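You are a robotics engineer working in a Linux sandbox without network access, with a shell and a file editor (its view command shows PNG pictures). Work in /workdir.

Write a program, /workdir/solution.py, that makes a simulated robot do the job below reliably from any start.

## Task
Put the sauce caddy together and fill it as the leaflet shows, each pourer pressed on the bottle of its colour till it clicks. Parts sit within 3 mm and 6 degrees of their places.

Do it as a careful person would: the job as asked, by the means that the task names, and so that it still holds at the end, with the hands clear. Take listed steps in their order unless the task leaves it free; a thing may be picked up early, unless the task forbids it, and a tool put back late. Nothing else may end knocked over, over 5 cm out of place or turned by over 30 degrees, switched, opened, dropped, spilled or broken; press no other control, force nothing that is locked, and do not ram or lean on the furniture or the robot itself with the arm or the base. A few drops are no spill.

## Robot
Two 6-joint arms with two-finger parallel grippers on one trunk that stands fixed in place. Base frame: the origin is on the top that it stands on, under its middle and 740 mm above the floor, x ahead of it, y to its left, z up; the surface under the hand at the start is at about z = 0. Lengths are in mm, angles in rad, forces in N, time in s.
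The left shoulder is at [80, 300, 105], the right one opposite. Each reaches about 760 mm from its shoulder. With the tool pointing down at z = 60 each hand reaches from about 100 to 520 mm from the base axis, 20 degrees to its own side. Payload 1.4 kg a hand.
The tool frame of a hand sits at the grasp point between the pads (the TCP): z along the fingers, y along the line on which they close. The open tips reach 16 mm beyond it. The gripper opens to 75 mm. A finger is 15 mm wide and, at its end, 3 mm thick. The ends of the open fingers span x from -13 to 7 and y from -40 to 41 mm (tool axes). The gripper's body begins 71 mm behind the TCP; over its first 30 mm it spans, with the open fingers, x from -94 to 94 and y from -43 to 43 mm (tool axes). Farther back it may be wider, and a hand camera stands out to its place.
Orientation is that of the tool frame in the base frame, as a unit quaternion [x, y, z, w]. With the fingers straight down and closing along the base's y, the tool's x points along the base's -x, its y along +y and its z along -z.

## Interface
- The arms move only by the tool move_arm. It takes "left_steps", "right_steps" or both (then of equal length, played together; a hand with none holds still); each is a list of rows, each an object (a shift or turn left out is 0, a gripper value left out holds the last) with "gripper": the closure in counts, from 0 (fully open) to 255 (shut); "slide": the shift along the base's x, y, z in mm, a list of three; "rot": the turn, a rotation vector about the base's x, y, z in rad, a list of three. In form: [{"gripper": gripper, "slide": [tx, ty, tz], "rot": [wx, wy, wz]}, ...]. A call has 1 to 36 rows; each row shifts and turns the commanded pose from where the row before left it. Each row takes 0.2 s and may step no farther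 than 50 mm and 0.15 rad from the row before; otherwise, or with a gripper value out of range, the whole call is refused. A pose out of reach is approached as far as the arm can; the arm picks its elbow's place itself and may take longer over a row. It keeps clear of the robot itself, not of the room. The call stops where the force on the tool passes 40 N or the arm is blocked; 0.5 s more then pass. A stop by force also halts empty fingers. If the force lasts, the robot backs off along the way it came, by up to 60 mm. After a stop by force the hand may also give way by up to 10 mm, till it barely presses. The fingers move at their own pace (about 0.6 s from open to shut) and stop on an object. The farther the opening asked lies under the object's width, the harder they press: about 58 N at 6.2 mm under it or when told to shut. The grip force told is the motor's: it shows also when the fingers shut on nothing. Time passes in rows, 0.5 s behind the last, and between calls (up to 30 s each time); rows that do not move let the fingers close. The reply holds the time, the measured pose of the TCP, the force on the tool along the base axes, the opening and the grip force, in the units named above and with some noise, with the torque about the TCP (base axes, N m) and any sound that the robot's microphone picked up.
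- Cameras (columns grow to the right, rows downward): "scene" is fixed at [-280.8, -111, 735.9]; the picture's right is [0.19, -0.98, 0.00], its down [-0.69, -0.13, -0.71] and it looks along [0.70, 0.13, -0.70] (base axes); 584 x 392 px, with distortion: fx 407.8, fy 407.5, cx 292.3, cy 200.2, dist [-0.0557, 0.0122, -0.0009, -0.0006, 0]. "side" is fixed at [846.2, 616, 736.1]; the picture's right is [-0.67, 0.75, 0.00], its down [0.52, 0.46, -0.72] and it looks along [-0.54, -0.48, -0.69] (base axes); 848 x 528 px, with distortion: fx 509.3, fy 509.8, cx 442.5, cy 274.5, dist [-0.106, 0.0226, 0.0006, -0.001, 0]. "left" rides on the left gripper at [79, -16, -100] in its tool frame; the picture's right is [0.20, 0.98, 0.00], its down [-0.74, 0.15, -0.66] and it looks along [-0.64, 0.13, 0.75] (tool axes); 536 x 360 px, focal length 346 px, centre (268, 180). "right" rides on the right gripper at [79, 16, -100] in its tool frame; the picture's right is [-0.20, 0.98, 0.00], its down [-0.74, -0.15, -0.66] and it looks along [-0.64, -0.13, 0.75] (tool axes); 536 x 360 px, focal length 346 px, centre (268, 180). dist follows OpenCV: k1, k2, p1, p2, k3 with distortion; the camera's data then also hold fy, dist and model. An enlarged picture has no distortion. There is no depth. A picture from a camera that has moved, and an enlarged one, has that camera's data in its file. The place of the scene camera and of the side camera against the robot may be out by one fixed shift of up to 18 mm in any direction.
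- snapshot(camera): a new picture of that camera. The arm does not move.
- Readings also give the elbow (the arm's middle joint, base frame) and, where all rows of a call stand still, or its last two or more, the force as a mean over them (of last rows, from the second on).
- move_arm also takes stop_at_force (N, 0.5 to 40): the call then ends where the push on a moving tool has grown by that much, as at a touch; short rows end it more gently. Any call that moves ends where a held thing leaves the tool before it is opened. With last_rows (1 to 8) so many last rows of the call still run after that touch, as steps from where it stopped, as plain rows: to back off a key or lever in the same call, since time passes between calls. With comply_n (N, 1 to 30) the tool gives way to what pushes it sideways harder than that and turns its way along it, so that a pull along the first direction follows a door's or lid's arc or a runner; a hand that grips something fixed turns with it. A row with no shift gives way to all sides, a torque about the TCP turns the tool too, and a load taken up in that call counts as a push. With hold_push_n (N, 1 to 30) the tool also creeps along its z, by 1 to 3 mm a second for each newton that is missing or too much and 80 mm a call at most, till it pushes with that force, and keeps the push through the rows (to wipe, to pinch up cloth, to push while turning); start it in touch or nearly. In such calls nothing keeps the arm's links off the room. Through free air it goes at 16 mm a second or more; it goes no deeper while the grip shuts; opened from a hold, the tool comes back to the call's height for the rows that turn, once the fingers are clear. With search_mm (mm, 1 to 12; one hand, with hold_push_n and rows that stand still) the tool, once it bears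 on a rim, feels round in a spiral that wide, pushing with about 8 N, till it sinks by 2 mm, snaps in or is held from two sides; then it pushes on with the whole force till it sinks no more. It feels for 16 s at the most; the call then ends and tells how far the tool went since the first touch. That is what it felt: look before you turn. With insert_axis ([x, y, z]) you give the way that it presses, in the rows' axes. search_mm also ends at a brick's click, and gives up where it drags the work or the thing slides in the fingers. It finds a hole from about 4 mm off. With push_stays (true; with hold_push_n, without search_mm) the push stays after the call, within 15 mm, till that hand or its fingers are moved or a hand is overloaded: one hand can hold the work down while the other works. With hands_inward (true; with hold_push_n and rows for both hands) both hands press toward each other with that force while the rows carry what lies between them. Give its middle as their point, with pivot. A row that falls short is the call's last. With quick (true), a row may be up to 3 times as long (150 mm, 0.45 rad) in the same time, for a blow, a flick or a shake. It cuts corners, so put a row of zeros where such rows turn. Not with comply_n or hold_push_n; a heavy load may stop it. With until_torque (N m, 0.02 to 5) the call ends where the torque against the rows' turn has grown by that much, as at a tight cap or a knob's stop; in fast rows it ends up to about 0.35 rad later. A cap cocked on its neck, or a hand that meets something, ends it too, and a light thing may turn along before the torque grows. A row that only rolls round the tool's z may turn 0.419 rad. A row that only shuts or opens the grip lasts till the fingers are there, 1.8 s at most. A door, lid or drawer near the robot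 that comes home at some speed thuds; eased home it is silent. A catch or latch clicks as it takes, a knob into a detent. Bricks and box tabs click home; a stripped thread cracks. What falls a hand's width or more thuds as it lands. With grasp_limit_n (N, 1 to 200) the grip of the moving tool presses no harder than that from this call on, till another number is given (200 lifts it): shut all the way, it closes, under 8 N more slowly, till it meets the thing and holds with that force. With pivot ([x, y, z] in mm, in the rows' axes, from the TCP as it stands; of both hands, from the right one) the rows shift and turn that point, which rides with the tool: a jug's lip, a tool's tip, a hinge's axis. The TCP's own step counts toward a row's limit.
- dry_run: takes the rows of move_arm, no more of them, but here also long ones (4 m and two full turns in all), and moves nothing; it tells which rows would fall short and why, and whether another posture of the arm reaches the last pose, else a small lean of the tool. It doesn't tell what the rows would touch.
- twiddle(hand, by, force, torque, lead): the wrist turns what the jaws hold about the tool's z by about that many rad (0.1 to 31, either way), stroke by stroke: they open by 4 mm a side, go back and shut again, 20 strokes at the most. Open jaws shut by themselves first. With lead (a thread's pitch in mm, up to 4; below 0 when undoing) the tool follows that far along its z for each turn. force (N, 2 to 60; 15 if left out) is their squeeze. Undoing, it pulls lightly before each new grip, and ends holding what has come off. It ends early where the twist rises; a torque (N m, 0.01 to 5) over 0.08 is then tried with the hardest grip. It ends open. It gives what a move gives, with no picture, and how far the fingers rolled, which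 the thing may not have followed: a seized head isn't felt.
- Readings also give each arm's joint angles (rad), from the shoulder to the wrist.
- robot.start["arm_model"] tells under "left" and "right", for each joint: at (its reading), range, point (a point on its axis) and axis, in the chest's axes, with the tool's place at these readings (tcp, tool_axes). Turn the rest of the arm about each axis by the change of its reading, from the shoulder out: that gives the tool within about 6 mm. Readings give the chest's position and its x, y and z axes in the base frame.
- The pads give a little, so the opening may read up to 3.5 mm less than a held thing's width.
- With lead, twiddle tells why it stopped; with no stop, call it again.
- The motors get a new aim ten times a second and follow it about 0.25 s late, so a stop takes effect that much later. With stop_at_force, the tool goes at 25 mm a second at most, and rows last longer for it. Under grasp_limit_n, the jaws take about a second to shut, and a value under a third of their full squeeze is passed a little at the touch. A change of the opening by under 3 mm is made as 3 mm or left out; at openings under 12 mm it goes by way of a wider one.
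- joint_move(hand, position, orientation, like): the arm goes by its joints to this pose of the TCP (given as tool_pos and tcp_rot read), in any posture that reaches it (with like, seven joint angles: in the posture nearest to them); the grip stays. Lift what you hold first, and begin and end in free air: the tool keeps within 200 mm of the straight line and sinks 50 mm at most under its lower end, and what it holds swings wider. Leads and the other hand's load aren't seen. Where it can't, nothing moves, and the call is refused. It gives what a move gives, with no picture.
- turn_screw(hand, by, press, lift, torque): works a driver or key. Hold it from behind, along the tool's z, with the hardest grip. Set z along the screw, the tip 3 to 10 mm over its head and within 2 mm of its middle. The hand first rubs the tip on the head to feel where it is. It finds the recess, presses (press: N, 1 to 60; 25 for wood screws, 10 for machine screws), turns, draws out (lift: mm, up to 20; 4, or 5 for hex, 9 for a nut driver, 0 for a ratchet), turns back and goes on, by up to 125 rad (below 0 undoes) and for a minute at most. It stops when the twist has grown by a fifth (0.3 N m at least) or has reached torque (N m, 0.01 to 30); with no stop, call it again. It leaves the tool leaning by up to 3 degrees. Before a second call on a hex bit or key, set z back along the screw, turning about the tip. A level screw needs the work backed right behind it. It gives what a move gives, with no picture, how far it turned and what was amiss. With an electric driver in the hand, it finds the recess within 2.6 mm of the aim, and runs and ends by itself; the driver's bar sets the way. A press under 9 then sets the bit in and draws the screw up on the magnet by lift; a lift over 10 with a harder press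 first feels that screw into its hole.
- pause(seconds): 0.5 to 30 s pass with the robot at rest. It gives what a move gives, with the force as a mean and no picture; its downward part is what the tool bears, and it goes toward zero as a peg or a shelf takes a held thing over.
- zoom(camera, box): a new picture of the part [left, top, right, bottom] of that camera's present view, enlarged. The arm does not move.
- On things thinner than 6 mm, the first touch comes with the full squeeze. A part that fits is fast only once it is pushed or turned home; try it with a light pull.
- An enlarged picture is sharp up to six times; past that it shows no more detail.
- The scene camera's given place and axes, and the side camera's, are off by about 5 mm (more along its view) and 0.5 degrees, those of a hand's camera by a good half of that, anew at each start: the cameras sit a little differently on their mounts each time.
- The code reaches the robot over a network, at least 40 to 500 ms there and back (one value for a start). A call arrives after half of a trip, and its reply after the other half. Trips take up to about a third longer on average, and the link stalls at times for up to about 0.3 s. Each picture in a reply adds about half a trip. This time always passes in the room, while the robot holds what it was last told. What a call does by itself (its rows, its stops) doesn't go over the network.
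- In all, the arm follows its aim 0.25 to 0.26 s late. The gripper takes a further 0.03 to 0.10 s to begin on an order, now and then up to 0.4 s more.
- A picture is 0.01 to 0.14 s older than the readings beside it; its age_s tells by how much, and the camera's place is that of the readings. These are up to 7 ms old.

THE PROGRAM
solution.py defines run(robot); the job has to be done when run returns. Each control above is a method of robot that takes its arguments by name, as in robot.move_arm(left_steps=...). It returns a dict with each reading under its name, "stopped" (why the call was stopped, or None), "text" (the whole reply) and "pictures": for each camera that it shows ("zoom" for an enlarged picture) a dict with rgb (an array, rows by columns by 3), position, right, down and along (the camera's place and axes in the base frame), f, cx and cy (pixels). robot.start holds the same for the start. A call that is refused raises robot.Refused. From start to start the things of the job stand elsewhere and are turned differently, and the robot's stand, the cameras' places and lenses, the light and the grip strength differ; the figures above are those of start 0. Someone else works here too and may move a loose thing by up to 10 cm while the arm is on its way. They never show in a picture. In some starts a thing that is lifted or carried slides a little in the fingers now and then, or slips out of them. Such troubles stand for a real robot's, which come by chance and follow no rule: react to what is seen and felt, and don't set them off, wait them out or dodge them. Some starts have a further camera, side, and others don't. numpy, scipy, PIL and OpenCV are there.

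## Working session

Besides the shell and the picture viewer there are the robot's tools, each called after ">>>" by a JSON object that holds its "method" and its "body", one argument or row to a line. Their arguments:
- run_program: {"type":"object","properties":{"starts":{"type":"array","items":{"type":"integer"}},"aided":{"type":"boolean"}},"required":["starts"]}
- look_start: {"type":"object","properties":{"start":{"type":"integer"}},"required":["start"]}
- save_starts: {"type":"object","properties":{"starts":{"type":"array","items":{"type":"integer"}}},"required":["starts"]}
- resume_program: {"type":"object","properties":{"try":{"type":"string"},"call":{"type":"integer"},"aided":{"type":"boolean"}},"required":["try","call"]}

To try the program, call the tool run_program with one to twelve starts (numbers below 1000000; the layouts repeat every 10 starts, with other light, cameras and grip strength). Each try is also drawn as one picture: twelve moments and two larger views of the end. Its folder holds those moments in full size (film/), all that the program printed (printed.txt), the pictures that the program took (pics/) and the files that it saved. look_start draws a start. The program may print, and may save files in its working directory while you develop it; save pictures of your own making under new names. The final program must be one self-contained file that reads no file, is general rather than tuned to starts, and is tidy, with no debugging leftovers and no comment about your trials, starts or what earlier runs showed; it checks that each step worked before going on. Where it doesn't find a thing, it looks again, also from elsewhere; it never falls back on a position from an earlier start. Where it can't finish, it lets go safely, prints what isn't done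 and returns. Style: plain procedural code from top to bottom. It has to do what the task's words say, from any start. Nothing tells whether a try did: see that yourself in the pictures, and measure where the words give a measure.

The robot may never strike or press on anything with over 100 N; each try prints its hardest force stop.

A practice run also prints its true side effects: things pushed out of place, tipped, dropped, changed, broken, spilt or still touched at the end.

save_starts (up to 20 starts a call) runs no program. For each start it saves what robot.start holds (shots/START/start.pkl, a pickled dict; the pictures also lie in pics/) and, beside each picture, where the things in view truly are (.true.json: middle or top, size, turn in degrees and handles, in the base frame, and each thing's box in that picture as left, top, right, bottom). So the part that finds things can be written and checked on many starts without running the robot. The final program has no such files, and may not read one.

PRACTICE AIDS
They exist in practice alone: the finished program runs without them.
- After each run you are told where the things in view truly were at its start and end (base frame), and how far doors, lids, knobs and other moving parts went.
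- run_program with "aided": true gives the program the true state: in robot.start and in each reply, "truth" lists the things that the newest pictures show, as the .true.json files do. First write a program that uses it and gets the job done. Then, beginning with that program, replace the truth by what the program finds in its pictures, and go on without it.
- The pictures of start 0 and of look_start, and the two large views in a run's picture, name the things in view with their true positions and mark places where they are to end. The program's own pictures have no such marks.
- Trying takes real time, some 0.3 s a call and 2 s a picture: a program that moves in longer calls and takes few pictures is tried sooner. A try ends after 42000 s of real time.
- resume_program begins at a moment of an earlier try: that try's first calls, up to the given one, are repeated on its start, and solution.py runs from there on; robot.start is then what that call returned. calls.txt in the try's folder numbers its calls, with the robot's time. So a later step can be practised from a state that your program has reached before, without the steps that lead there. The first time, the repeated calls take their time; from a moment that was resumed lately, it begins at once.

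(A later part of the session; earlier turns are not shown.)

```bash
cd /workdir && cat src/f_motion.py src/g_survey.py
```

```text
# ------------------------------------------------------------------ moving

def note_angles(hand, q):
    arm = arms[hand]
    swung = q[0] - arm["q"][0]
    arm.update(posture_of(hand, q, np.sign(swung) if abs(swung) > 0.01 else arm["sides"][0], arm["push"]))


def note(reply):
    """Take in the readings of a reply."""
    rig["reply"] = reply
    rig["sounds"] += str(reply.get("heard", ""))
    for hand in SIDE:
        read = tool_at(hand, np.delete(reply[hand + "_joint angles"], 2))
        read[:3, 3] = reply[hand + "_tool_pos"]
        force = np.array(reply.get(hand + "_mean force", reply[hand + "_force"]))
        arms[hand].update(read=read, opening=reply[hand + "_width"], force=force, push=force[2] * (force[2] > 5))
        note_angles(hand, angles_for(hand, read)[0])


def send(hand, poses, **options):
    """Command the tool through poses, as it reads them. False if it was stopped on the way."""
    arm = arms[hand]
    for first in range(0, len(poses), 36):
        part = np.array([arm["aim"], *poses[first:first + 36]])
        rows = [{"slide": step[:3].tolist(), "rot": step[3:].tolist()} for step in between(part[:-1], part[1:])]
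        reply = rig["robot"].move_arm(**{hand + "_steps": rows}, **options)
        note(reply)
        if reply["stopped"] or any("out of reach" in key for key in reply):
            line = glide(part[0], part[-1], 200) if "row's line" in str(reply["stopped"]) else arm["read"][None]
            arm["aim"] = line[length(line[:, :3, 3] - arm["read"][:3, 3]).argmin()]
            return False
        arm["aim"] = part[-1]
    return True


def trim(hand, share):
    """Allow for a share of how far the tool rests from its command; the next move makes it good."""
    arm = arms[hand]
    step = share * between(arm["aim"], arm["read"])
    place = arm["aim"][:3, 3] + step[:3]
    arm["aim"] = from_step(step) @ arm["aim"]
    arm["aim"][:3, 3] = place


def set_opening(hand, opening, **options):
    counts = int(np.clip(round(255 * (1 - opening / 75)), 0, 255))
    note(rig["robot"].move_arm(**{hand + "_steps": [{"gripper": counts}]}, **options))


def slide_to(hand, T, pace=10.0, **options):
    """Move the tool straight to where it truly is at T, by pace mm a row."""
    arm = arms[hand]
    goal = tool_at(hand, reading_for(hand, angles_for(hand, inv(base_of(hand)) @ T)[0], arm["push"]))
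    step = between(arm["aim"], goal)
    count = int(max(length(step[:3]), 200 * length(step[3:])) / pace) + 1
    return send(hand, glide(arm["aim"], goal, count + 1)[1:], **options)


def settle(hand, T, tolerance, points=None, tries=5):
    """Trim the command until the given points of the tool frame are within tolerance of where T puts them."""
    points = np.zeros((1, 3)) if points is None else points
    for attempt in range(tries + 1):
        off = length((apply(pose_of(hand), points) - apply(T, points)) * (1, 1, 0.6)).max()
        if off < tolerance or attempt == tries:
            return off
        trim(hand, min(0.6, 1.5 / off))
        slide_to(hand, T)


def obstacles(hand, ignore=(), other_angles=None):
    """Every solid that an arm has to keep clear of."""
    other = OTHER[hand]
    bulk = np.array([[-44, 0, -95, 66], [-22, 0, -35, 62], [80, 0, -108, 40]], float)
    centres, radii = arm_balls(other, true_angles(other, arms[other]) if other_angles is None else other_angles, bulk)
    solids = [cylinder(r, -r, r, shift(*centre)) for centre, r in zip(centres, radii)]
    names = [name for name in rests_on if name not in ignore and name not in carried_by(hand)]
    return solids + STAND + rig["unknown"] + solids_of(names)


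def tool_cover(hand):
    """The balls that cover a hand and what it carries."""
    back = inv(pose_of(hand))
    loads = [apply(back @ pose_of(name), MODELS[name]["skin"]) for name in carried_by(hand)]
    return np.vstack([hand_balls(hand, arms[hand]["opening"])] + [np.c_[load, np.ones(len(load))] for load in loads])


def room(hand, angles, tool_balls, solids, enough=45.0):
    """For each posture, the least gap between the arm and the table, the solids or itself."""
    centres, radii = arm_balls(hand, angles, tool_balls)
    upper, links = len(LINK_BALLS[0]), sum(map(len, LINK_BALLS))
    own = length(centres[:, :upper, None] - centres[:, None, links::3]) - radii[:upper, None] - radii[links::3]
    points, sizes = centres[:, upper - 2:].reshape(-1, 3), np.tile(radii[upper - 2:], len(angles))
    gaps = points[:, 2] - sizes
    gaps = np.minimum(gaps + 6 * ((gaps > 2) & (sizes < 3.5)), enough)  # fingertips may come close to the table
    low, high = points.min(0), points.max(0)
    for solid in solids:
        middle, extent = solid[0][:3, 3], abs(solid[0][:3, :3]) @ solid[1] + enough
        if (middle - extent < high + 46).all() and (middle + extent > low - 46).all():
            near = np.flatnonzero(points[:, 2] - sizes < middle[2] + extent[2])
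            near = near[(abs(points[near, :2] - middle[:2]) < extent[:2] + sizes[near, None]).all(1)]
            gaps[near] = np.minimum(gaps[near], distance(points[near], solid) - sizes[near])
    return np.minimum(gaps.reshape(len(angles), -1).min(1), own.min((1, 2)))


def freedom(hand, angles):
    """How many degrees the nearest joint is from its end."""
    read = angles - belief[hand, "offset"]
    return np.degrees(np.minimum(read - LOWEST, HIGHEST - read).min(-1))


def solve(hand, T):
    """The true angles for a tool pose, and the margin that is left in degrees or mm of reach."""
    angles, reach = angles_for(hand, inv(base_of(hand)) @ T)
    return angles, np.minimum(freedom(hand, angles), reach)


def landmarks(hand, angles):
    """Coordinates in which the distance between two postures is about the way that the hand goes."""
    return np.concatenate([tool_at(hand, angles)[..., :3, 3], angles * (150, 100, 100, 100, 100, 80)], -1)


def waypoints(hand, start, goal, width):
    """Random postures round the way between two, mostly above it."""
    ends = tool_at(hand, np.array([start, goal]))
    share = np.clip(chance.uniform(-0.3, 1.3, 500), 0, 1)[:, None]
    poses = tool_at(hand, start + share * (goal - start))
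    scale = chance.uniform(0.1, 1, (500, 1)) * width
    places = poses[:, :3, 3] + scale * (chance.normal(size=(500, 3)) * (70, 70, 50) + (0, 0, 80))
    outwards = np.cross(places - (60, 300 * SIDE[hand], 0), (0, 0, 1))
    turns = scale * (chance.normal(size=(500, 3)) * (0.1, 0.1, 0.6) + 0.25 * outwards / length(outwards)[:, None])
    poses = from_step(np.c_[np.zeros((500, 3)), turns]) @ poses
    poses[:, :3, 3] = places
    exits = [shift(0, 0, up) @ ends @ shift(0, 0, -back) for up, back in grid((0, 40, 90), (0, 50))[1:]]
    angles, reach = angles_for(hand, np.concatenate(exits + [poses]))
    return angles[np.minimum(freedom(hand, angles), reach) > 3]


def way_out(hand, angles, gaps_at, gap):
    """Corners of a short way from a posture to one with a gap round it; it never comes nearer to anything."""
    corners, strides = [angles], np.arange(1, 13)
    for _ in range(3):
        here, tool = gaps_at(corners[-1][None])[0], tool_at(hand, corners[-1])
        if here > gap:
            break
        moves = np.vstack([(0, 0, 1, 0, 0, 0), np.r_[-tool[:3, 2], 0, 0, 0], chance.normal(size=(60, 6)) + (0, 0, 0.5, 0, 0, 0)])
        poses = from_step(moves * (0, 0, 0, 0.008, 0.008, 0.015)) @ tool
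        poses[:, :3, 3] = tool[:3, 3] + 7 * moves[:, :3] / length(moves[:, :3])[:, None]
        ways = corners[-1] + strides[:, None] * (angles_for(hand, poses)[0] - corners[-1])[:, None]
        gaps = gaps_at(ways.reshape(-1, 6)).reshape(len(moves), -1)
        gaps[freedom(hand, ways) < min(2, freedom(hand, corners[-1]) - 0.1)] = -np.inf
        scores = np.minimum(gaps, gap + 4) - 0.1 * strides
        scores[np.minimum.accumulate(gaps, 1) < here - 0.3] = -np.inf
        if scores.max() > here:
            corners.append(ways.reshape(-1, 6)[scores.argmax()])
    return corners


def plan_path(hand, goal, gap):
    """Corners of a way to a posture that keeps a gap to everything and a load upright, or None."""
    start, cover, solids = true_angles(hand, arms[hand]), tool_cover(hand), obstacles(hand)
    grips = [belief[name] for name in rests_on if rests_on[name] == hand]
    most_lean = [max(0.4, lean(tool_at(hand, np.array([start, goal])) @ grip).max() + 0.1) for grip in grips]

    def gaps_at(angles):
        gaps = room(hand, angles, cover, solids, gap + 5)
        for grip, most in zip(grips, most_lean):
            gaps[lean(tool_at(hand, angles) @ grip) > most] = -np.inf
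        return gaps

    def snag(a, b):
        """The tightest posture between two if it is too tight, else None."""
        way = np.linspace(a, b, int(length(landmarks(hand, a) - landmarks(hand, b)) / 10) + 3)
        for part in (way[1::3], way):
            gaps = gaps_at(part)
            if gaps.min() < least:
                return part[gaps.argmin()]
        return None

    leaving, arriving = (way_out(hand, end, gaps_at, gap) for end in (start, goal))
    ends = np.array([leaving[-1], arriving[-1]])
    least = min(gap, gaps_at(ends).min() - 1)
    if least < 2:
        return None
    if snag(*ends) is None:
        return leaving + arriving[::-1]
    for width in (1.0, 1.6):
        nodes = waypoints(hand, *ends, width)[:220]
        nodes = np.vstack([ends, nodes[gaps_at(nodes) > least]])
        marks = landmarks(hand, nodes)
        spans, cleared = cdist(marks, marks) + 1e-6, np.zeros((len(nodes), len(nodes)), bool)
        cost, risk = spans + 80, np.zeros(spans.shape)
        for _ in range(150):
            total, before = dijkstra(cost + risk * ~cleared, indices=1, return_predecessors=True)
            if np.isinf(total[0]):
                break
            route = [0]
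            while route[-1] != 1:
                route.append(before[route[-1]])
            for a, b in zip(route, route[1:]):
                tight = None if cleared[a, b] else snag(nodes[a], nodes[b])
                if tight is not None:
                    cost[a, b] = cost[b, a] = np.inf
                    away = length(marks - landmarks(hand, tight))
                    risk += 100 * np.exp(-(away[:, None] + away - spans) / 25)  # for links that pass near it
                    break
                cleared[a, b] = cleared[b, a] = True
            else:
                return leaving + list(nodes[route[1:-1]]) + arriving[::-1]
    return None


def travel(hand, goal):
    """Take an arm to a posture by a free way. False if there is none or the arm was stopped."""
    arm = arms[hand]
    corners = plan_path(hand, goal, 18) or plan_path(hand, goal, 12) or plan_path(hand, goal, 7)
    if corners is None:
        return False
    trim(hand, 0.7)
    corners = [angles_for(hand, arm["aim"])[0]] + [reading_for(hand, corner) for corner in corners[1:]]
    pace, poses = (28 if carried_by(hand) else 42), []
    for a, b in zip(corners, corners[1:]):
        steps = between(*np.stack([tool_at(hand, np.linspace(a, b, 21))[k:k + 20] for k in (0, 1)]))
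        cruise = 20 * max(length(steps[:, :3]).max(), 340 * length(steps[:, 3:]).max()) / pace
        rows = np.arange(int(cruise) + 3)
        speeds = np.minimum(1, np.minimum((rows + 1) / 2, (len(rows) - rows) / 2.5 - 0.1))
        poses += list(tool_at(hand, a + (np.cumsum(speeds) / speeds.sum())[:, None] * (b - a)))
    arrived = send(hand, poses)
    trim(hand, 0.5)
    return arrived


def park(hand):
    if length(true_angles(hand, arms[hand]) - PARKED[hand]) > 0.15 and not travel(hand, PARKED[hand]):
        raise RuntimeError(f"the {hand} arm found no way back")


def view_of(hand, points, near, far, gap, earlier=()):
    """Move a hand to where its camera best sees the points, unlike in earlier views, and take a picture."""
    park(OTHER[hand])
    count = 600
    targets = points[chance.integers(len(points), size=count)]
    offset = targets - (60, 300 * SIDE[hand], 0)
    azimuth = np.arctan2(offset[:, 1], offset[:, 0]) + chance.uniform(-1.1, 1.1, count)
    cameras = pointing(azimuth, chance.uniform(-0.2, 0.6, count)) @ rot(X, chance.normal(0, 0.15, count)) @ rig["eyes"][hand]
    rays = np.c_[chance.uniform(-0.3, 0.3, count), chance.uniform(-0.35, 0, count), np.ones(count)]
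    rays *= chance.uniform(near, far, (count, 1)) / length(rays)[:, None]
    cameras[:, :3, 3] = targets - (cameras[:, :3, :3] @ rays[..., None])[..., 0]
    angles, margin = solve(hand, cameras @ inv(rig["eyes"][hand]))
    angles = angles[margin > 6][:100]
    if len(angles):
        angles = angles[room(hand, angles, tool_cover(hand), obstacles(hand)) > gap][:30]
    scores = []
    for option in angles:
        picture = planned_picture(hand, rig["shots"][hand])
        picture["arms"][hand].update(posture_of(hand, reading_for(hand, option), 0))
        novelty = min([length(option - view["arms"][hand]["q"]) for view in earlier if view["camera"] == hand] + [1])
        scores.append(in_sight(picture, points).mean() * (0.3 + novelty) / (1 + 0.08 * length(option - arms[hand]["q"])))
    for k in np.argsort(scores)[::-1][:3]:
        if scores[k] > 0 and travel(hand, angles[k]):
            return take_picture(hand)
    return None


# ------------------------------------------------------------------ finding everything

SMALL = BOTTLES + POURERS + POTS[::-1]
TILES = grid((40, 330, 620), (-170, 240), [30])


def begin(robot):
    for record in (rig, arms, belief, rests_on):
        record.clear()
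    shots = robot.start["pictures"]
    rig.update(robot=robot, shots=shots, fixed=[camera for camera in ("scene", "side") if camera in shots],
               eyes={camera: given_pose(shot) for camera, shot in shots.items()},
               casts={camera: np.median(tones(shot["rgb"])[..., :2], (0, 1)) for camera, shot in shots.items()},
               unknown=[box((-300, -600, 0), (900, 700, 100))], sounds="", clicked=set())
    for hand in SIDE:
        q = np.delete(robot.start[hand + "_joint angles"], 2)
        arms[hand] = dict(posture_of(hand, q, 0), push=0.0, **{"seen at": q})
    note(robot.start)
    for hand in SIDE:
        arms[hand]["aim"] = arms[hand]["read"]
        rig["eyes"][hand] = inv(arms[hand]["read"]) @ rig["eyes"][hand]
    doubt_the_rig()


def draw_back(hand):
    """Leave the first pose up and towards the shoulder, where nothing can stand, and park."""
    tool = pose_of(hand)
    inwards = (60, 300 * SIDE[hand]) - tool[:2, 3]
    slide_to(hand, shift(*inwards * (1 - 210 / length(inwards)), 150 - tool[2, 3]) @ tool, 35)
    park(hand)


def overviews():
    pictures = [take_picture(camera, np.array([350.0, 0, 0]), 3000) for camera in rig["fixed"]]
    return [picture for picture in pictures if picture]


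def tiles():
    pictures = [take_picture(camera, middle, 190) for camera in rig["fixed"] for middle in TILES]
    return [picture for picture in pictures if picture]


def forget(name):
    for gone in carried_by(name) + [name]:
        rests_on.pop(gone, None)


def further_view(hand, pictures):
    """A hand's picture of the part of the table that the pictures show least of."""
    spots = TABLE[::23] + (0, 0, 20)
    reach = length(spots[:, :2] - (60, 300 * SIDE[hand]))
    spots = spots[(reach < 620) & (abs(spots[:, 1] - 50) < 370) & (spots[:, 0] > -100)]
    spots = spots[np.min([distance(spots, solid) for solid in STAND + solids_of(rests_on)], 0) > 20]
    looks = sum(in_sight(picture, spots) * (1.0 if picture["camera"] in SIDE else 0.4) for picture in pictures)
    return view_of(hand, spots[looks <= np.percentile(looks, 25)], 280, 480, 25, pictures)


def find_all(names, pictures, views):
    """Search for the things; while one is missing, look from somewhere else. Gives those not found."""
    missing = list(names)
    for attempt in range(views + 1):
        for name in list(missing):
            if search(name, pictures):
                missing.remove(name)
            else:
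                forget(name)
        if not missing or attempt == views:
            return missing
        for hand in SIDE:
            pictures += filter(None, [further_view(hand, pictures)])


def calibrate():
    """Learn the errors of the arms and cameras from many views of the caddy; gives the pictures."""
    found = {name: pose_of(name) for name in ("caddy", "holder")}
    fixed, views = close_ups(["caddy"]) + close_ups(["holder"] + BOARDS), []
    for hand in SIDE:
        for count in range(9):
            rim = apply(pose_of("caddy"), MODELS["caddy"]["edges"][0][::4])
            picture = view_of(hand, rim, *((330, 480) if count < 2 else (220, 430)), 35 if count < 2 else 20, views)
            if picture:
                views.append(picture)
                observe("caddy", picture)
    park("right")
    # One by one the views were good enough to steer by; now weigh them all together.
    doubt_the_rig()
    for name, pose in found.items():
        put(name, None, pose, on_table(20, 5))
    rack(BOARDS)
    for name in found:
        confirm(name, fixed)
    adjust(["caddy"], fixed + views, None)
    for spread in ((2.5, 1), (1, 0.4)):
        if label_side(fixed + views) < 0:
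            put("caddy", None, pose_of("caddy") @ rot(Z, np.pi), on_table(20, 5))
        adjust([*found, *BOARDS], fixed + views, spread)
    return fixed + views


def survey():
    """Find every thing and calibrate the arms and cameras on them."""
    for hand in SIDE:
        draw_back(hand)
    pictures = overviews()
    if not find_leaflet(pictures) and not find_leaflet(tiles() + [take_picture(hand) for hand in SIDE]):
        raise RuntimeError("not found: leaflet")
    missing = find_all(["caddy", "holder"], pictures, 3)
    if missing:
        raise RuntimeError("not found: " + ", ".join(missing))
    pictures = calibrate() + tiles()
    for hand in ("right", "right", "left", "left"):
        pictures += filter(None, [further_view(hand, pictures)])
    missing = find_all(SMALL, pictures, 4)
    if missing:
        raise RuntimeError("not found: " + ", ".join(missing))
    rig["unknown"] = []
```

```bash
cd /workdir && cat src/h_plan.py
```

```text
# ------------------------------------------------------------------ choosing grasps and places

SPARE_TO_TAKE, SPARE_TO_LET_GO = 22, 8
OUT_OF_THE_WAY = shift(-2000, 0, 0)
DETOUR = 2.5  # what it costs to handle a thing once more


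def loose_things():
    return [name for name in SMALL if name in rests_on and rests_on[name] is None]


def backed_off(name, tools, way=45):
    """Where the tool comes from to take a thing, and goes to after letting go."""
    return shift(0, 0, way) @ tools if "profile" in MODELS[name] else tools @ shift(0, 0, -way)


def clear_height(name, carrier):
    """How far a thing has to rise to be free of what it rests on."""
    return {None: 0, "holder": 12, "caddy": 40}.get(carrier, 11)


def strain(tools, margin, gap):
    """What it costs to work near the ends of the joints, near other things, or with a leaning tool."""
    cost = (5 / np.maximum(margin, 0.1)) ** 2 + (3 / np.maximum(gap, 0.1)) ** 2 + (4 - 4 * lean(tools) / np.pi) ** 2
    return np.where((margin > 1.5) & (gap > 1), cost, np.inf)


def grade(hand, ways, opening, solids):
    """The cost of each way; the last axis before the poses runs along a way."""
    angles, margin = solve(hand, ways)
    margin = margin.min(-1)
    gap, reached = np.zeros(margin.shape), margin > 1.5
    if reached.any():
        gaps = room(hand, angles[reached].reshape(-1, 6), hand_balls(hand, opening), solids, 15)
        gap[reached] = gaps.reshape(reached.sum(), -1).min(1)
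    return strain(ways[..., 0, :, :], margin, gap)


def ways_at(name, carrier, pose, grips):
    """For each like-looking turn of a thing and each grip: the tool at it, backed off, and with it lifted free."""
    tools = pose @ MODELS[name]["turns"][:, None] @ grips
    return np.stack([tools, backed_off(name, tools), shift(0, 0, clear_height(name, carrier) + 10) @ tools], -3)


def grade_at(hand, name, carrier, pose, spare, ignore, grips=None):
    """The cost of each turn and grip with which a hand may take or leave a thing at a pose."""
    model = MODELS[name]
    ways = ways_at(name, carrier, pose, model["grasps"] if grips is None else grips)
    solids = obstacles(hand, [name, *carried_by(name), *ignore], PARKED[OTHER[hand]])
    return grade(hand, ways, min(75, model["grip"] + spare), solids), ways


def spare_on(carrier):
    return SPARE_TO_TAKE if carrier in (None, "holder") else SPARE_TO_LET_GO + 2


def best_transfer(name, carrier, place, ignore=(), hands=SIDE):
    """The cheapest way for one hand to bring a thing to a place on a carrier: cost, hand, both ways and the grasp."""
    best = (np.inf, None, None, None, None)
    for hand in hands:
        taking, take_ways = grade_at(hand, name, rests_on[name], pose_of(name), spare_on(rests_on[name]), ignore)
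        usable = np.flatnonzero(taking.min(0) < best[0])
        if not len(usable):
            continue
        grasps = MODELS[name]["grasps"][usable]
        leaving, leave_ways = grade_at(hand, name, carrier, pose_of(carrier) @ place, SPARE_TO_LET_GO, ignore, grasps)
        totals = taking[:, usable].min(0) + leaving.min(0)
        k = totals.argmin()
        if totals[k] < best[0]:
            take, leave = take_ways[taking[:, usable[k]].argmin(), usable[k]], leave_ways[leaving[:, k].argmin(), k]
            best = (totals[k], hand, take, leave, grasps[k])
    return best


def blockers(hand, ways, opening, names):
    """Those of the things that the hand comes too near to on its ways."""
    angles = solve(hand, ways)[0].reshape(-1, 6)
    balls = hand_balls(hand, opening)
    centres, radii = arm_balls(hand, angles, balls)
    points, sizes = centres.reshape(-1, 3), np.tile(radii, len(angles))
    return [name for name in names if min((distance(points, solid) - sizes).min() for solid in solids_of([name])) < 6]


def free_spots(name, count, keep_out=()):
    """Places in the middle of the table with room round them, and away from the given points."""
    spots = np.c_[chance.uniform(130, 470, 3000), chance.uniform(-240, 260, 3000), np.full(3000, 15)]
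    solids = STAND + solids_of([other for other in rests_on if other != name and rests_on[other] not in SIDE])
    gaps = np.min([distance(spots, solid) for solid in solids], 0)
    if len(keep_out):
        gaps = np.minimum(gaps, cdist(spots[:, :2], keep_out[:, :2]).min(1) - 10)
    spots = spots[np.argsort(-np.minimum(gaps, 70), kind="stable")[:min(count, (gaps > 40).sum())]]
    return shift(spots[:, 0], spots[:, 1], 0)


def best_stopover(name, keep_out=()):
    """The place on the table that a thing is best brought to on its way to the caddy: cost and pose."""
    carrier, place = PLACES[name]
    spots = free_spots(name, 40, keep_out)
    if not len(spots):
        return np.inf, None
    legs = []
    for on, pose, spare in ((rests_on[name], pose_of(name), spare_on(rests_on[name])),
                            (carrier, final_pose(name), SPARE_TO_LET_GO)):
        legs.append([grade_at(hand, name, on, pose, spare, ())[0].min(0) for hand in SIDE])
    there = np.array([[grade_at(hand, name, None, spot, SPARE_TO_TAKE, (), MODELS[name]["grasps"])[0].min(0)
                       for hand in SIDE] for spot in spots[:14]])
    costs = (there + legs[0]).min((1, 2)) + np.minimum((there + legs[1]).min((1, 2)), 20)
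    return costs.min(), spots[costs.argmin()]


def final_pose(name):
    """Where a part is to end, as the caddy now stands."""
    carrier, place = PLACES[name]
    return (final_pose(carrier) if carrier in PLACES else pose_of(carrier)) @ place


def swept(name, goal):
    """Poses of a thing that slides to a goal, and the points that it passes."""
    poses = glide(pose_of(name), goal, 9)
    parts = [name] + carried_by(name)
    skin = np.vstack([apply(inv(pose_of(name)) @ pose_of(part), MODELS[part]["skin"]) for part in parts])
    return poses, apply(poses, skin).reshape(-1, 3)


def best_drag(name, goal):
    """The cheapest way to slide a thing to a goal: cost, hand, grasp, and the loose things that are in the way."""
    poses, points = swept(name, goal)
    parts, loose, model = [name] + carried_by(name), loose_things(), MODELS[name]
    fixed = STAND + solids_of([other for other in rests_on if other not in parts + loose])
    gaps = np.min([distance(points, solid) for solid in fixed], 0).reshape(len(poses), -1).min(1)
    best = (np.inf, None, None, [])
    if gaps[1:].min() < min(15, gaps[0] - 1):
        return best
    under = [other for other in loose if distance(points, cylinder(22, 0, 200, pose_of(other))).min() < 14]
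    tools = poses[::2] @ model["grasps"][:, None]
    ways = np.concatenate([tools, backed_off(name, tools[:, [0, -1]])], 1)
    opening = model["grip"] + SPARE_TO_TAKE
    for hand in SIDE:
        costs = grade(hand, ways, opening, obstacles(hand, parts + loose, PARKED[OTHER[hand]]))
        costs += grade(hand, ways[:, [0, -2]], opening, solids_of(carried_by(name))) / 2
        for k in np.argsort(costs)[:6]:
            if costs[k] < best[0]:
                others = sorted({*under, *blockers(hand, ways[k], opening, loose)})
                if costs[k] + DETOUR * len(others) < best[0]:
                    best = (costs[k] + DETOUR * len(others), hand, model["grasps"][k], others)
    return best


@contextmanager
def supposing(poses):
    """Think things over as if some stood at other poses."""
    kept = dict(belief), dict(rests_on)
    belief.update(poses)
    try:
        yield
    finally:
        belief.update(kept[0])
        rests_on.update(kept[1])


def rehearse(caddy_pose, holder_pose, limit=np.inf):
    """What the whole job would cost with the caddy and the holder at these poses."""
    with supposing({"caddy": caddy_pose}):
        total = 0.0 if np.allclose(holder_pose, pose_of("holder")) else best_drag("holder", holder_pose)[0]
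        belief["holder"] = holder_pose
        for name, (carrier, place) in PLACES.items():
            if total > limit:
                break
            cost = best_transfer(name, carrier, place, loose_things())[0]
            if name not in BOARDS and cost > DETOUR:
                leaving = [grade_at(hand, name, carrier, final_pose(name), SPARE_TO_LET_GO, loose_things())[0] for hand in SIDE]
                cost = min(cost, np.min(leaving) + DETOUR + 1)
            total += cost
            rests_on[name], belief[name] = carrier, place
    return total


def reach_costs(caddy_poses):
    """A quick estimate of rehearse for many poses of the caddy: it only minds the joints and the caddy's own parts."""
    back, built, total = inv(pose_of("caddy")), list(MODELS["caddy"]["solids"]), 0
    for name in PLACES:
        model, place, options = MODELS[name], back @ final_pose(name), []
        ways = ways_at(name, PLACES[name][0], place, model["grasps"])[::2 if "profile" in model else 1]
        for hand in SIDE:
            taking = grade_at(hand, name, rests_on[name], pose_of(name), SPARE_TO_TAKE, loose_things() + ["caddy"])[0].min(0)
            taking = taking if name in BOARDS else np.minimum(taking, DETOUR + 1)
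            balls = hand_balls(hand, model["grip"] + SPARE_TO_LET_GO)
            points = apply(ways[:, :, 0], balls[:, :3])
            gaps = np.min([distance(points.reshape(-1, 3), solid) for solid in built], 0).reshape(points.shape[:-1])
            gaps = (np.minimum(gaps, points[..., 2]) - balls[:, 3]).min(-1)
            fit = (gaps > 1) & (taking < np.inf)
            margin = solve(hand, caddy_poses[:, None, None] @ ways[fit][:, ::2])[1].min(-1)
            costs = strain(ways[fit][:, 0], margin, gaps[fit]) + np.broadcast_to(taking, fit.shape)[fit]
            options.append(costs.min(1, initial=np.inf))
        total = total + np.minimum(*options)
        built += [(place @ frame, half, is_round) for frame, half, is_round in model["solids"]]
    return total


def far_from(pose, home):
    step = between(home, pose)
    return length(step[:2]) > 38 or abs(step[5]) > 0.4


def choose_holder_pose():
    """The pose of the holder, its own if that will do, at which every board in it can be taken."""
    def taking(pose):
        with supposing({"holder": pose}):
            return 3 * sum(min(grade_at(hand, board, "holder", pose_of(board), SPARE_TO_TAKE, loose_things())[0].min()
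                               for hand in SIDE) for board in carried_by("holder"))

    here = pose_of("holder")
    with supposing({"caddy": OUT_OF_THE_WAY}):
        best = (taking(here) - DETOUR, here)
        for dx, dy, turn in grid((-20, -35, -55, -75, -95), (0, 15, -15, 40, -40), (0, 0.3, -0.3)):
            pose = shift(dx, dy, 0) @ here @ rot(Z, turn)
            cost = np.hypot(dx, dy) / 50 + abs(turn) + DETOUR * far_from(pose, here)
            for further in (taking, lambda pose: best_drag("holder", pose)[0]):
                cost += further(pose) if cost < best[0] else 0
            if cost < best[0]:
                best = (cost, pose)
    return best[1]


def choose_caddy_pose(holder_pose):
    """The pose of the caddy, its own if that will do, at which it is easiest to put together and fill."""
    here, count = pose_of("caddy"), 700
    offsets = chance.normal(size=(count, 2)) * 80 + np.clip(((320, 30) - here[:2, 3]) / 2, -70, 70)
    turns = np.clip(chance.normal(0, 1, count), -2.6, 2.6)
    poses = shift(offsets[:, 0], offsets[:, 1], 0) @ here @ rot(Z, turns)
    poses = poses[(poses[:, 0, 3] > 200) & (abs(poses[:, 1, 3] - 20) < max(240, abs(here[1, 3] - 20)))]
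    steps = between(here, poses)
    efforts = length(steps[:, :2]) / 100 + abs(steps[:, 5])
    spots = np.array([pose_of(name)[:3, 3] for name in loose_things()])
    passed = np.array([apply(inv(glide(here, pose, 7)), spots) for pose in poses])
    crowd = (length(np.maximum(abs(passed[..., :2]) - (93, 64), 0)).min(1) < 36).sum(1)
    with supposing({"holder": holder_pose}):
        estimates = reach_costs(poses) + efforts + DETOUR * crowd
    best, tried = (rehearse(here, holder_pose) - 2 * DETOUR, here), 0
    for k in np.argsort(estimates):
        if estimates[k] >= best[0] or tried == 6:
            break
        dragging = best_drag("caddy", poses[k])[0] + efforts[k]
        if dragging < np.inf:
            cost = dragging + rehearse(poses[k], holder_pose, best[0] - dragging)
            best, tried = min(best, (cost, poses[k]), key=lambda option: option[0]), tried + (best[0] < np.inf)
    return best[1]
```

```bash
cd /workdir && cat src/i_skills.py src/z_run.py src/dbg.py; cat lg.sh; ls dev runs
```

```text
# ------------------------------------------------------------------ handling things

class Setback(Exception):
    """Something did not go as planned; the robot has to look again before it goes on."""


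def need(condition, trouble):
    if not condition:
        raise Setback(trouble)


def held_by(hand):
    return next((name for name in rests_on if rests_on[name] == hand), None)


def unsettle(name, factor=1.0):
    """Allow for a thing having shifted unseen, in the ways that what it rests on leaves free."""
    carrier, is_round = rests_on[name], "profile" in MODELS[name]
    if carrier in SIDE:
        leeway = sigmas((0.6, 0.1, 0.6), (0.1, 0.7, 0.1))
    elif name in BOARDS:
        leeway = sigmas((0.7, 0.2, 0.4), (0.5, 0.4, 0.2))
    elif carrier in BOTTLES:
        leeway = sigmas((0.2, 0.2, 1), (0.5, 0.5, 0))
    else:
        leeway = on_table(1, 0 if is_round else 0.5)
    doubt(name, factor * leeway)


def check(name, pictures):
    """Whether a thing is about where it is believed to be; None if the pictures can't tell."""
    for factor in (0.2, 1.5, 5):
        unsettle(name, factor)
        verdict = confirm(name, pictures)
        if verdict is not False:
            break
    return verdict


def look(hand, names, thorough=False):
    """Check things with a hand's camera, and with the fixed ones too if need be. Gives those that are not there."""
    pictures = [take_picture(hand)]
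    if thorough:
        pictures += close_ups(names)
    missing = []
    for name in names:
        verdict = check(name, pictures)
        if not verdict and not thorough:
            verdict = check(name, pictures + close_ups([name]))
        if verdict is False:
            missing.append(name)
    return missing


def take_hold(name, hand, grasp, squeeze):
    """Close a hand on a thing; the grasp is the tool's pose in the thing's frame."""
    carrier, width = rests_on[name], MODELS[name]["grip"]
    park(OTHER[hand])
    set_opening(hand, min(75, width + spare_on(carrier)))
    need(travel(hand, solve(hand, backed_off(name, pose_of(name) @ grasp))[0]), f"no way to the {name}")
    unsettle(name)
    need(not look(hand, [other for other in (carrier, name) if other], name in BOARDS), f"the {name} is not where it was")
    slide_to(hand, backed_off(name, pose_of(name) @ grasp))
    need(slide_to(hand, pose_of(name) @ grasp, 5, stop_at_force=12), f"the hand met something by the {name}")
    settle(hand, pose_of(name) @ grasp, 0.6)
    set_opening(hand, 0, grasp_limit_n=squeeze)
    say('gripped', name, 'width', arms[hand]['opening'], 'force', rig['reply'][hand + '_grasp_force'])
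    if not width - 5 < arms[hand]["opening"] < width + 3:
        let_go(name, hand)
        raise Setback(f"the fingers missed the {name}")


def let_go(name, hand):
    set_opening(hand, min(75, MODELS[name]["grip"] + spare_on(rests_on[name])))
    slide_to(hand, backed_off(name, pose_of(hand)), 8)


def pick_up(name, hand, tool, grasp, height):
    """Take a thing with the tool at this pose, and lift it."""
    turn = inv(pose_of(name)) @ tool @ inv(grasp)
    take_hold(name, hand, turn @ grasp, 40 if name in BOTTLES + POTS else 200)
    off = to_step(grasp @ inv(pose_of(hand)) @ pose_of(name) @ turn) * (1, 0, 1, 0, 1, 0)
    put(name, hand, inv(grasp) @ from_step(off), sigmas((0.6, 0.5, 0.6), (0.3, 0.3, 0.4)))
    need(slide_to(hand, shift(0, 0, height) @ pose_of(hand), 6), f"the {name} did not come up")


def tool_over(name, carrier, place, height, aside=(0, 0)):
    """The pose of the tool that has the thing in it this high above a place on a carrier."""
    return shift(*aside, height) @ pose_of(carrier) @ place @ inv(belief[name])


def height_over(name, carrier, place):
    return pose_of(name)[2, 3] - (pose_of(carrier) @ place)[2, 3]


def steady(name, carrier, place, height, tries=5, aside=(0, 0)):
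    """Trim the command until the foot of a held thing is right above its place. Gives what is left, in tolerances."""
    skin, tolerance = MODELS[name]["skin"], 0.4 if name in BOARDS else 0.5
    foot = apply(belief[name], skin[skin[:, 2] == 0])
    return settle(rests_on[name], tool_over(name, carrier, place, height, aside), tolerance, foot, tries) / tolerance


def line_up(name, carrier, place, height, aside):
    """Hold a thing above its place, and correct until the cameras see it there."""
    hand, names = rests_on[name], [name] + keys_of(carrier)[::-1]
    for other in names:
        unsettle(other, 1 if other == name else 0.5)
    for attempt in range(4):
        need(not look(hand, names, carrier is not None), f"the {name} or its place is not where it was")
        if attempt and steady(name, carrier, place, height, 0, aside) < 1.5:
            return
        slide_to(hand, tool_over(name, carrier, place, height, aside), 5)
        steady(name, carrier, place, height, 5, aside)
        if carrier is None:
            return


def lead_in(name, carrier, place):
    """Carry a thing to its place and lower it till it is a few mm short of its seat."""
    hand, clear = rests_on[name], clear_height(name, carrier)
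    outwards = pose_of("caddy")[:2, 1] * (0 if carrier is None or name in BOARDS else -8 if name in POTS else 8)
    need(travel(hand, solve(hand, tool_over(name, carrier, place, clear + 14, outwards))[0]), f"no way for the {name}")
    for attempt in range(8):
        aside = COMPASS[2 * attempt % 12] * (attempt > 1) * (0.7 if name in BOARDS else 1.5)
        line_up(name, carrier, place, clear + 4, aside)
        slide_to(hand, tool_over(name, carrier, place, 4, aside), 5, stop_at_force=7)
        say('lowered', name, 'h %.1f' % height_over(name, carrier, place), 'F', arms[hand]['force'])
        if height_over(name, carrier, place) < 7.5:
            return
        slide_to(hand, tool_over(name, carrier, place, clear + 6), 5)
    raise Setback(f"the {name} does not go in")


def press_on(name, carrier, place):
    """Press a pourer straight onto its bottle till it clicks, and ease off again."""
    hand, depth = rests_on[name], 0.0
    rig["sounds"] = ""
    while "snap" not in rig["sounds"] and arms[hand]["force"][2] < 36 and depth < 45:
        if not slide_to(hand, tool_over(name, carrier, place, -depth), 2):
            break
        say('press %.0f' % depth, 'off', between(pose_of(carrier) @ place, pose_of(name)) * [1, 1, 1, 57, 57, 57], 'F', arms[hand]['force'])
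        trim(hand, np.array([0.6, 0.6, 0, 0, 0, 0]))
        depth += 2.5 if arms[hand]["force"][2] < 30 else 1
    for _ in range(8):
        if arms[hand]["force"][2] < 3:
            break
        depth -= max(1, arms[hand]["force"][2] / 2.5)
        slide_to(hand, tool_over(name, carrier, place, -depth), 2)
        say('ease %.0f' % depth, 'off', between(pose_of(carrier) @ place, pose_of(name)) * [1, 1, 1, 57, 57, 57], 'F', arms[hand]['force'])
        trim(hand, np.array([0.6, 0.6, 0, 0, 0, 0]))
    if "snap" in rig["sounds"]:
        rig["clicked"].add(name)


def set_down(name, carrier, place):
    """Lower a held thing the last few mm onto its seat, let go, and see that it stays."""
    hand = rests_on[name]
    if carrier in BOTTLES:
        press_on(name, carrier, place)
    else:
        if name not in BOARDS:
            slide_to(hand, tool_over(name, carrier, place, 1.5), 3, stop_at_force=6)
            steady(name, carrier, place, 1.5)
        slide_to(hand, tool_over(name, carrier, place, -1.5 if name in BOARDS else -0.7), 2, stop_at_force=6)
    off = to_step(inv(pose_of(carrier) @ place) @ pose_of(name))
    say('seated', name, 'F', arms[hand]['force'], off * [1, 1, 1, 57, 57, 57])
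    fits = name in BOARDS and carrier or carrier in BOTTLES
    put(name, carrier, place if fits else place @ shift(*off[:2], 0), np.zeros(6))
    for other in keys_of(name):
        unsettle(other, 0.5 if other == "caddy" else 1)
    let_go(name, hand)
    need(not look(hand, keys_of(name)[::-1], carrier is not None), f"the {name} did not stay")
    say('placed', name, to_step(inv(place) @ belief[name]) * [1, 1, 1, 57, 57, 57])


def deliver(name, carrier, place):
    """Bring the thing in a hand to a place on a carrier, turned as suits the arm best."""
    costs, _ = grade_at(rests_on[name], name, carrier, pose_of(carrier) @ place, SPARE_TO_LET_GO, (), inv(belief[name])[None])
    need(costs.min() < np.inf, f"the {name} can't be set down as it is held")
    place = place @ MODELS[name]["turns"][costs.argmin()]
    lead_in(name, carrier, place)
    set_down(name, carrier, place)


def transfer(name, carrier, place):
    cost, hand, take, _, grasp = best_transfer(name, carrier, place)
    need(cost < np.inf, f"the {name} is out of reach")
    say('plan', name, hand, 'cost %.1f tilt %.0f' % (cost, 180 - np.degrees(lean(grasp))), grasp[:3, 3])
    if carrier and rests_on[name] == carrier and name not in BOARDS:
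        pick_up(name, hand, take[0], grasp, 1.5 if carrier == "caddy" else 0)
        set_down(name, carrier, place @ rot(Z, heading(inv(pose_of(carrier) @ place) @ pose_of(name))))
    else:
        pick_up(name, hand, take[0], grasp, clear_height(name, rests_on[name]) + 10)
        deliver(name, carrier, place)


def put_aside(name, keep_out=()):
    spot = best_stopover(name, keep_out)[1]
    need(spot is not None, f"no room for the {name}")
    transfer(name, None, spot)


def hand_points(hand, ways, opening):
    """The low points of an arm on its ways."""
    points = arm_balls(hand, solve(hand, ways)[0].reshape(-1, 6), hand_balls(hand, opening))[0].reshape(-1, 3)
    return points[points[:, 2] < 150]


def drag(name, goal):
    """Slide the caddy or the holder over the table, after clearing its way."""
    cost, hand, grasp, others = best_drag(name, goal)
    need(cost < np.inf, f"the {name} can't be moved")
    poses, passed = swept(name, goal)
    say('plan drag', name, hand, 'cost %.1f' % cost, others, between(pose_of(name), goal) * [1, 1, 1, 57, 57, 57])
    for other in others:
        put_aside(other, np.vstack([passed, hand_points(hand, poses @ grasp, 30)]))
    take_hold(name, hand, grasp, 200)
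    grip = inv(pose_of(name)) @ pose_of(hand)
    arrived = all(slide_to(hand, shift(0, 0, 1) @ pose @ grip, 8) for pose in glide(pose_of(name), goal, 7)[1:])
    put(name, None, upright(pose_of(hand) @ inv(grip)), on_table(1.5, 1.5))
    let_go(name, hand)
    need(not look(hand, [name], True) and arrived, f"the {name} did not follow")


# ------------------------------------------------------------------ the job

def misplacement(name):
    """How far a part is from its place, as a share of what is allowed."""
    carrier, place = PLACES[name]
    if rests_on.get(name) != carrier or name in POURERS and name not in rig["clicked"]:
        return np.inf
    offs = to_step(inv(place @ MODELS[name]["turns"]) @ belief[name])
    off = offs[length(offs[:, 3:]).argmin()]
    return max(length(off[:3]) / 3, np.degrees(length(off[3:] if name in BOARDS else off[3:5])) / 6)


def advance(name):
    """Take the next step that brings a part to its place."""
    carrier, place = PLACES[name]
    for hand in SIDE:
        held = held_by(hand)
        if held:
            return deliver(held, *PLACES[held]) if held == name else deliver(held, None, best_stopover(held)[1])
    cost = best_transfer(name, carrier, place)[0]
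    if cost > DETOUR:
        free_cost, hand, take, leave, _ = best_transfer(name, carrier, place, loose_things())
        if free_cost + DETOUR < cost:
            ways, opening = np.stack([take, leave]), MODELS[name]["grip"] + SPARE_TO_TAKE
            others = blockers(hand, ways, opening, [other for other in loose_things() if other != name])
            if others and free_cost + DETOUR * len(others) < cost:
                return put_aside(others[0], hand_points(hand, ways, opening))
        if name not in BOARDS:
            relay_cost, spot = best_stopover(name)
            if relay_cost + DETOUR / 2 < cost:
                return transfer(name, None, spot)
    return transfer(name, carrier, place)


def recover():
    """Find out how things stand after a setback."""
    for hand in SIDE:
        held = held_by(hand)
        if held and arms[hand]["opening"] < MODELS[held]["grip"] - 5:
            forget(held)
        tool = pose_of(hand)
        if tool[2, 3] < 170 and solve(hand, shift(0, 0, 50) @ tool)[1] > 1:
            slide_to(hand, shift(0, 0, 50) @ tool)
    pictures = tiles() + [take_picture(hand) for hand in SIDE]
    for name in [name for name in rests_on if rests_on[name] is None and name != "leaflet"]:
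        if check(name, pictures) is False:
            forget(name)
    missing = find_all([name for name in ["caddy", "holder"] + SMALL if name not in rests_on], pictures, 3)
    if missing:
        raise RuntimeError("not found: " + ", ".join(missing))


def keep_trying(done, step):
    for _ in range(8):
        if done():
            return
        try:
            step()
        except Setback as trouble:
            say('SETBACK', trouble)
            recover()
    raise RuntimeError("gave up")


def slide_over(name, goal):
    keep_trying(lambda: length(between(pose_of(name), goal) * (1, 1, 0, 0, 0, 100)) < 12, lambda: drag(name, goal))


def run(robot):
    begin(robot)
    survey()
    holder_home = pose_of("holder")
    holder_pose = choose_holder_pose()
    slide_over("caddy", choose_caddy_pose(holder_pose))
    slide_over("holder", holder_pose)
    for name in PLACES:
        keep_trying(lambda: misplacement(name) < (1 if name in POURERS else 0.6), lambda: advance(name))
        if name in POURERS:
            keep_trying(lambda: misplacement(PLACES[name][0]) < 0.7, lambda: advance(PLACES[name][0]))
        if name == BOARDS[-1] and far_from(pose_of("holder"), holder_home):
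            slide_over("holder", holder_home)
    for hand in SIDE:
        park(hand)




# ---- DEBUG HOOKS
import pickle, time, traceback, sys, os
cv2.setNumThreads(1)
np.set_printoptions(precision=1, suppress=True, linewidth=200)
_log = open('dbg.txt', 'w', buffering=1); _pics = []; _truth = {}
_T = {'red bottle': 'soy bottle', 'blue bottle': 'vinegar bottle', 'yellow bottle': 'oil bottle', 'holder': 'divider holder', 'first divider': 'divider', 'second divider': 'divider'}
def say(*a): print('%4.0f' % rig.get('reply', {}).get('time', 0), *a, file=_log)
def true_pose(name):
    c = [t for t in _truth.get('now', []) if t['name'] == _T.get(name, name)]
    if not c: return None
    P = pose_of(name); mid = apply(P, np.array([[0, 0, {'leaflet': 133, 'holder': 8.5, 'pepper shaker': 39}.get(name, MODELS[name].get('skin', np.zeros((1, 3)))[:, 2].max() / 2 + (1 if 'pourer' in name else 0))]]))[0]
    t = min(c, key=lambda t: length(np.array(t['centre']) - mid)); return t, mid - t['centre'], (np.degrees(heading(P)) - t['yaw'] + 180) % 360 - 180
def report(names=None):
    for n in names or rests_on:
        r = true_pose(n)
        if r: say('   truth', n, 'err', r[1], '' if 'profile' in MODELS[n] else 'yaw %.1f' % r[2], 'tilt', r[0]['tilt'])
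_take = take_picture
def take_picture(camera, point=None, radius=None):
    p = _take(camera, point, radius)
    if p:
        p['id'] = len(_pics); _pics.append(0)
        pickle.dump(dict(p, rgb=cv2.imencode('.jpg', p['rgb'][:, :, ::-1], [1, 97, cv2.IMWRITE_JPEG_SAMPLING_FACTOR, 0x111111])[1], state=(belief, covariance.astype('f4'), rests_on) if SAVE_STATE else None), open('p%03d.pkl' % p['id'], 'wb'))
    return p
SAVE_STATE = True; _calls = [0]
_fit = fit_outline; _last = {}
def fit_outline(name, picture, points, directions, spread):
    r = _fit(name, picture, points, directions, spread); e = seen_from(picture, name)
    miss = to_step(inv(e) @ r[0]); W = r[1] @ np.linalg.inv(np.eye(6) + spread @ r[1]); step = spread @ W @ miss
    _last.update(s=r[2], d=miss @ W @ miss, n=len(points), step=step * [1, 1, 1, 57.3, 57.3, 57.3], sig=np.sqrt(np.diag(spread))[:3], px=project(picture, apply(e @ from_step(step), points)), px0=project(picture, apply(e, points)))
    return r
_obs = observe; _marks = open('marks.pkl', 'wb')
def observe(name, picture):
    r = _obs(name, picture)
    if r is not None:
        say('  obs', picture['id'], picture['camera'], name, 'OK' if r > FITS else 'NO', 'sup %.2f d2 %.0f n %d' % (_last['s'], _last['d'], _last['n']), 'step', _last['step'], 'sig', _last['sig'])
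        pickle.dump((picture['id'], name, r > FITS, _last['px'].astype('f4'), _last['px0'].astype('f2')), _marks); _marks.flush()
    return r
_note = note
def note(reply):
    _note(reply); _calls[0] += 1
    if 'truth' in reply: _truth['now'] = reply['truth']
    if reply.get('stopped'): say('STOPPED', reply['stopped'].replace('the force on the tool changed by as much as was asked; the commanded pose now lies on the row\'s line, as far along as the tool got','touch'))
    for k in reply:
        if 'sound' in k or 'reach' in k or 'heard' in k: say('KEY', k, reply[k])
def _wrap(n):
    f = globals()[n]
    def g(*a, **k):
        t = time.process_time(); say('>', n, *[x for x in a if isinstance(x, str)]); r = f(*a, **k)
        say('<', n, r if isinstance(r, (bool, float, str, np.floating)) or r is None else '', 'cpu %.1f' % (time.process_time() - t))
        if n in ('search', 'set_down', 'lead_in', 'drag') : report([x for x in a if isinstance(x, str) and x in rests_on][:2])
        if n == 'survey': pickle.dump((belief, covariance, rests_on, arms), open('survey.pkl', 'wb')); say('CALLS', _calls[0])
        return r
    globals()[n] = g
for _n in 'find_leaflet search calibrate survey travel view_of pick_up set_down lead_in drag put_aside press_on refind choose_caddy_pose choose_holder_pose recover'.split():
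    if _n in globals(): _wrap(_n)
_run = run
def run(robot):
    _truth['now'] = robot.start.get('truth', [])
    pickle.dump({k: v for k, v in robot.start.items()}, open('start.pkl', 'wb'))
    try: _run(robot)
    except Exception: say(traceback.format_exc()); print(traceback.format_exc()[-90:])
    report(); say('cpu %.0f' % time.process_time())
    for h in SIDE: say(h, *['%s %s' % (e, np.degrees(belief[h, e]).round(2).tolist()) for e in JOINT_ERRORS], 'eye', to_step(belief[h, 'eye']) * [1, 1, 1, 57, 57, 57])
    for k in ('stand', 'scene', 'side'): say(k, to_step(belief[k]) * [1, 1, 1, 57, 57, 57])
    pickle.dump((belief, covariance, rests_on, rig['eyes']), open('end.pkl', 'wb'))
#!/bin/bash
# lg.sh run [pattern] : log after the survey, without observations
sed -n '/< survey/,$p' /workdir/runs/$1/dbg.txt | grep -vE "  obs |[<>] (travel|view_of|line_up)|< (pick_up|set_down)|^ *File|\^\^|offset" | grep -E "${2:-.}" | sed 's/  */ /g' | cut -c1-${W:-150}
dev:
ba.py
ba1.txt
ba2.txt
cal_008_start7.pkl
col0.py
crop.py
e1.py
e2.py
e3.py
e4.py
f0.py
f1.py
f2.py
f3.py
fit0.py
hdr.py
kin0.py
lib.py
mod0.py
off.py
show.py
t1.py
t10.py
t11.py
t12.py
t13.py
t14.py
t15.py
t16.py
t17.py
t18.py
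t19.py
t2.py
t20.py
t21.py
t22.py
t3.py
t4.py
t5.py
t6.py
t7.py
t8.py
t9.py

runs:
002_start1
003_start4
003_start6
004_start6
005_start0
005_start1
005_start16
005_start2
005_start3
005_start4
005_start5
005_start7
005_start8
005_start9
006_start4
007_start4
008_start12
008_start19
008_start4
008_start7
009_start12
010_start12
010_start21
010_start33
010_start45
010_start57
011_start25
011_start28
012_start20
012_start22
012_start23
012_start26
012_start31
012_start38
013_start29
013_start32
013_start38
014_start38
014_start40
014_start43
014_start44
014_start51
015_start38
015_start40
015_start42
015_start43
015_start44
015_start46
015_start51
```

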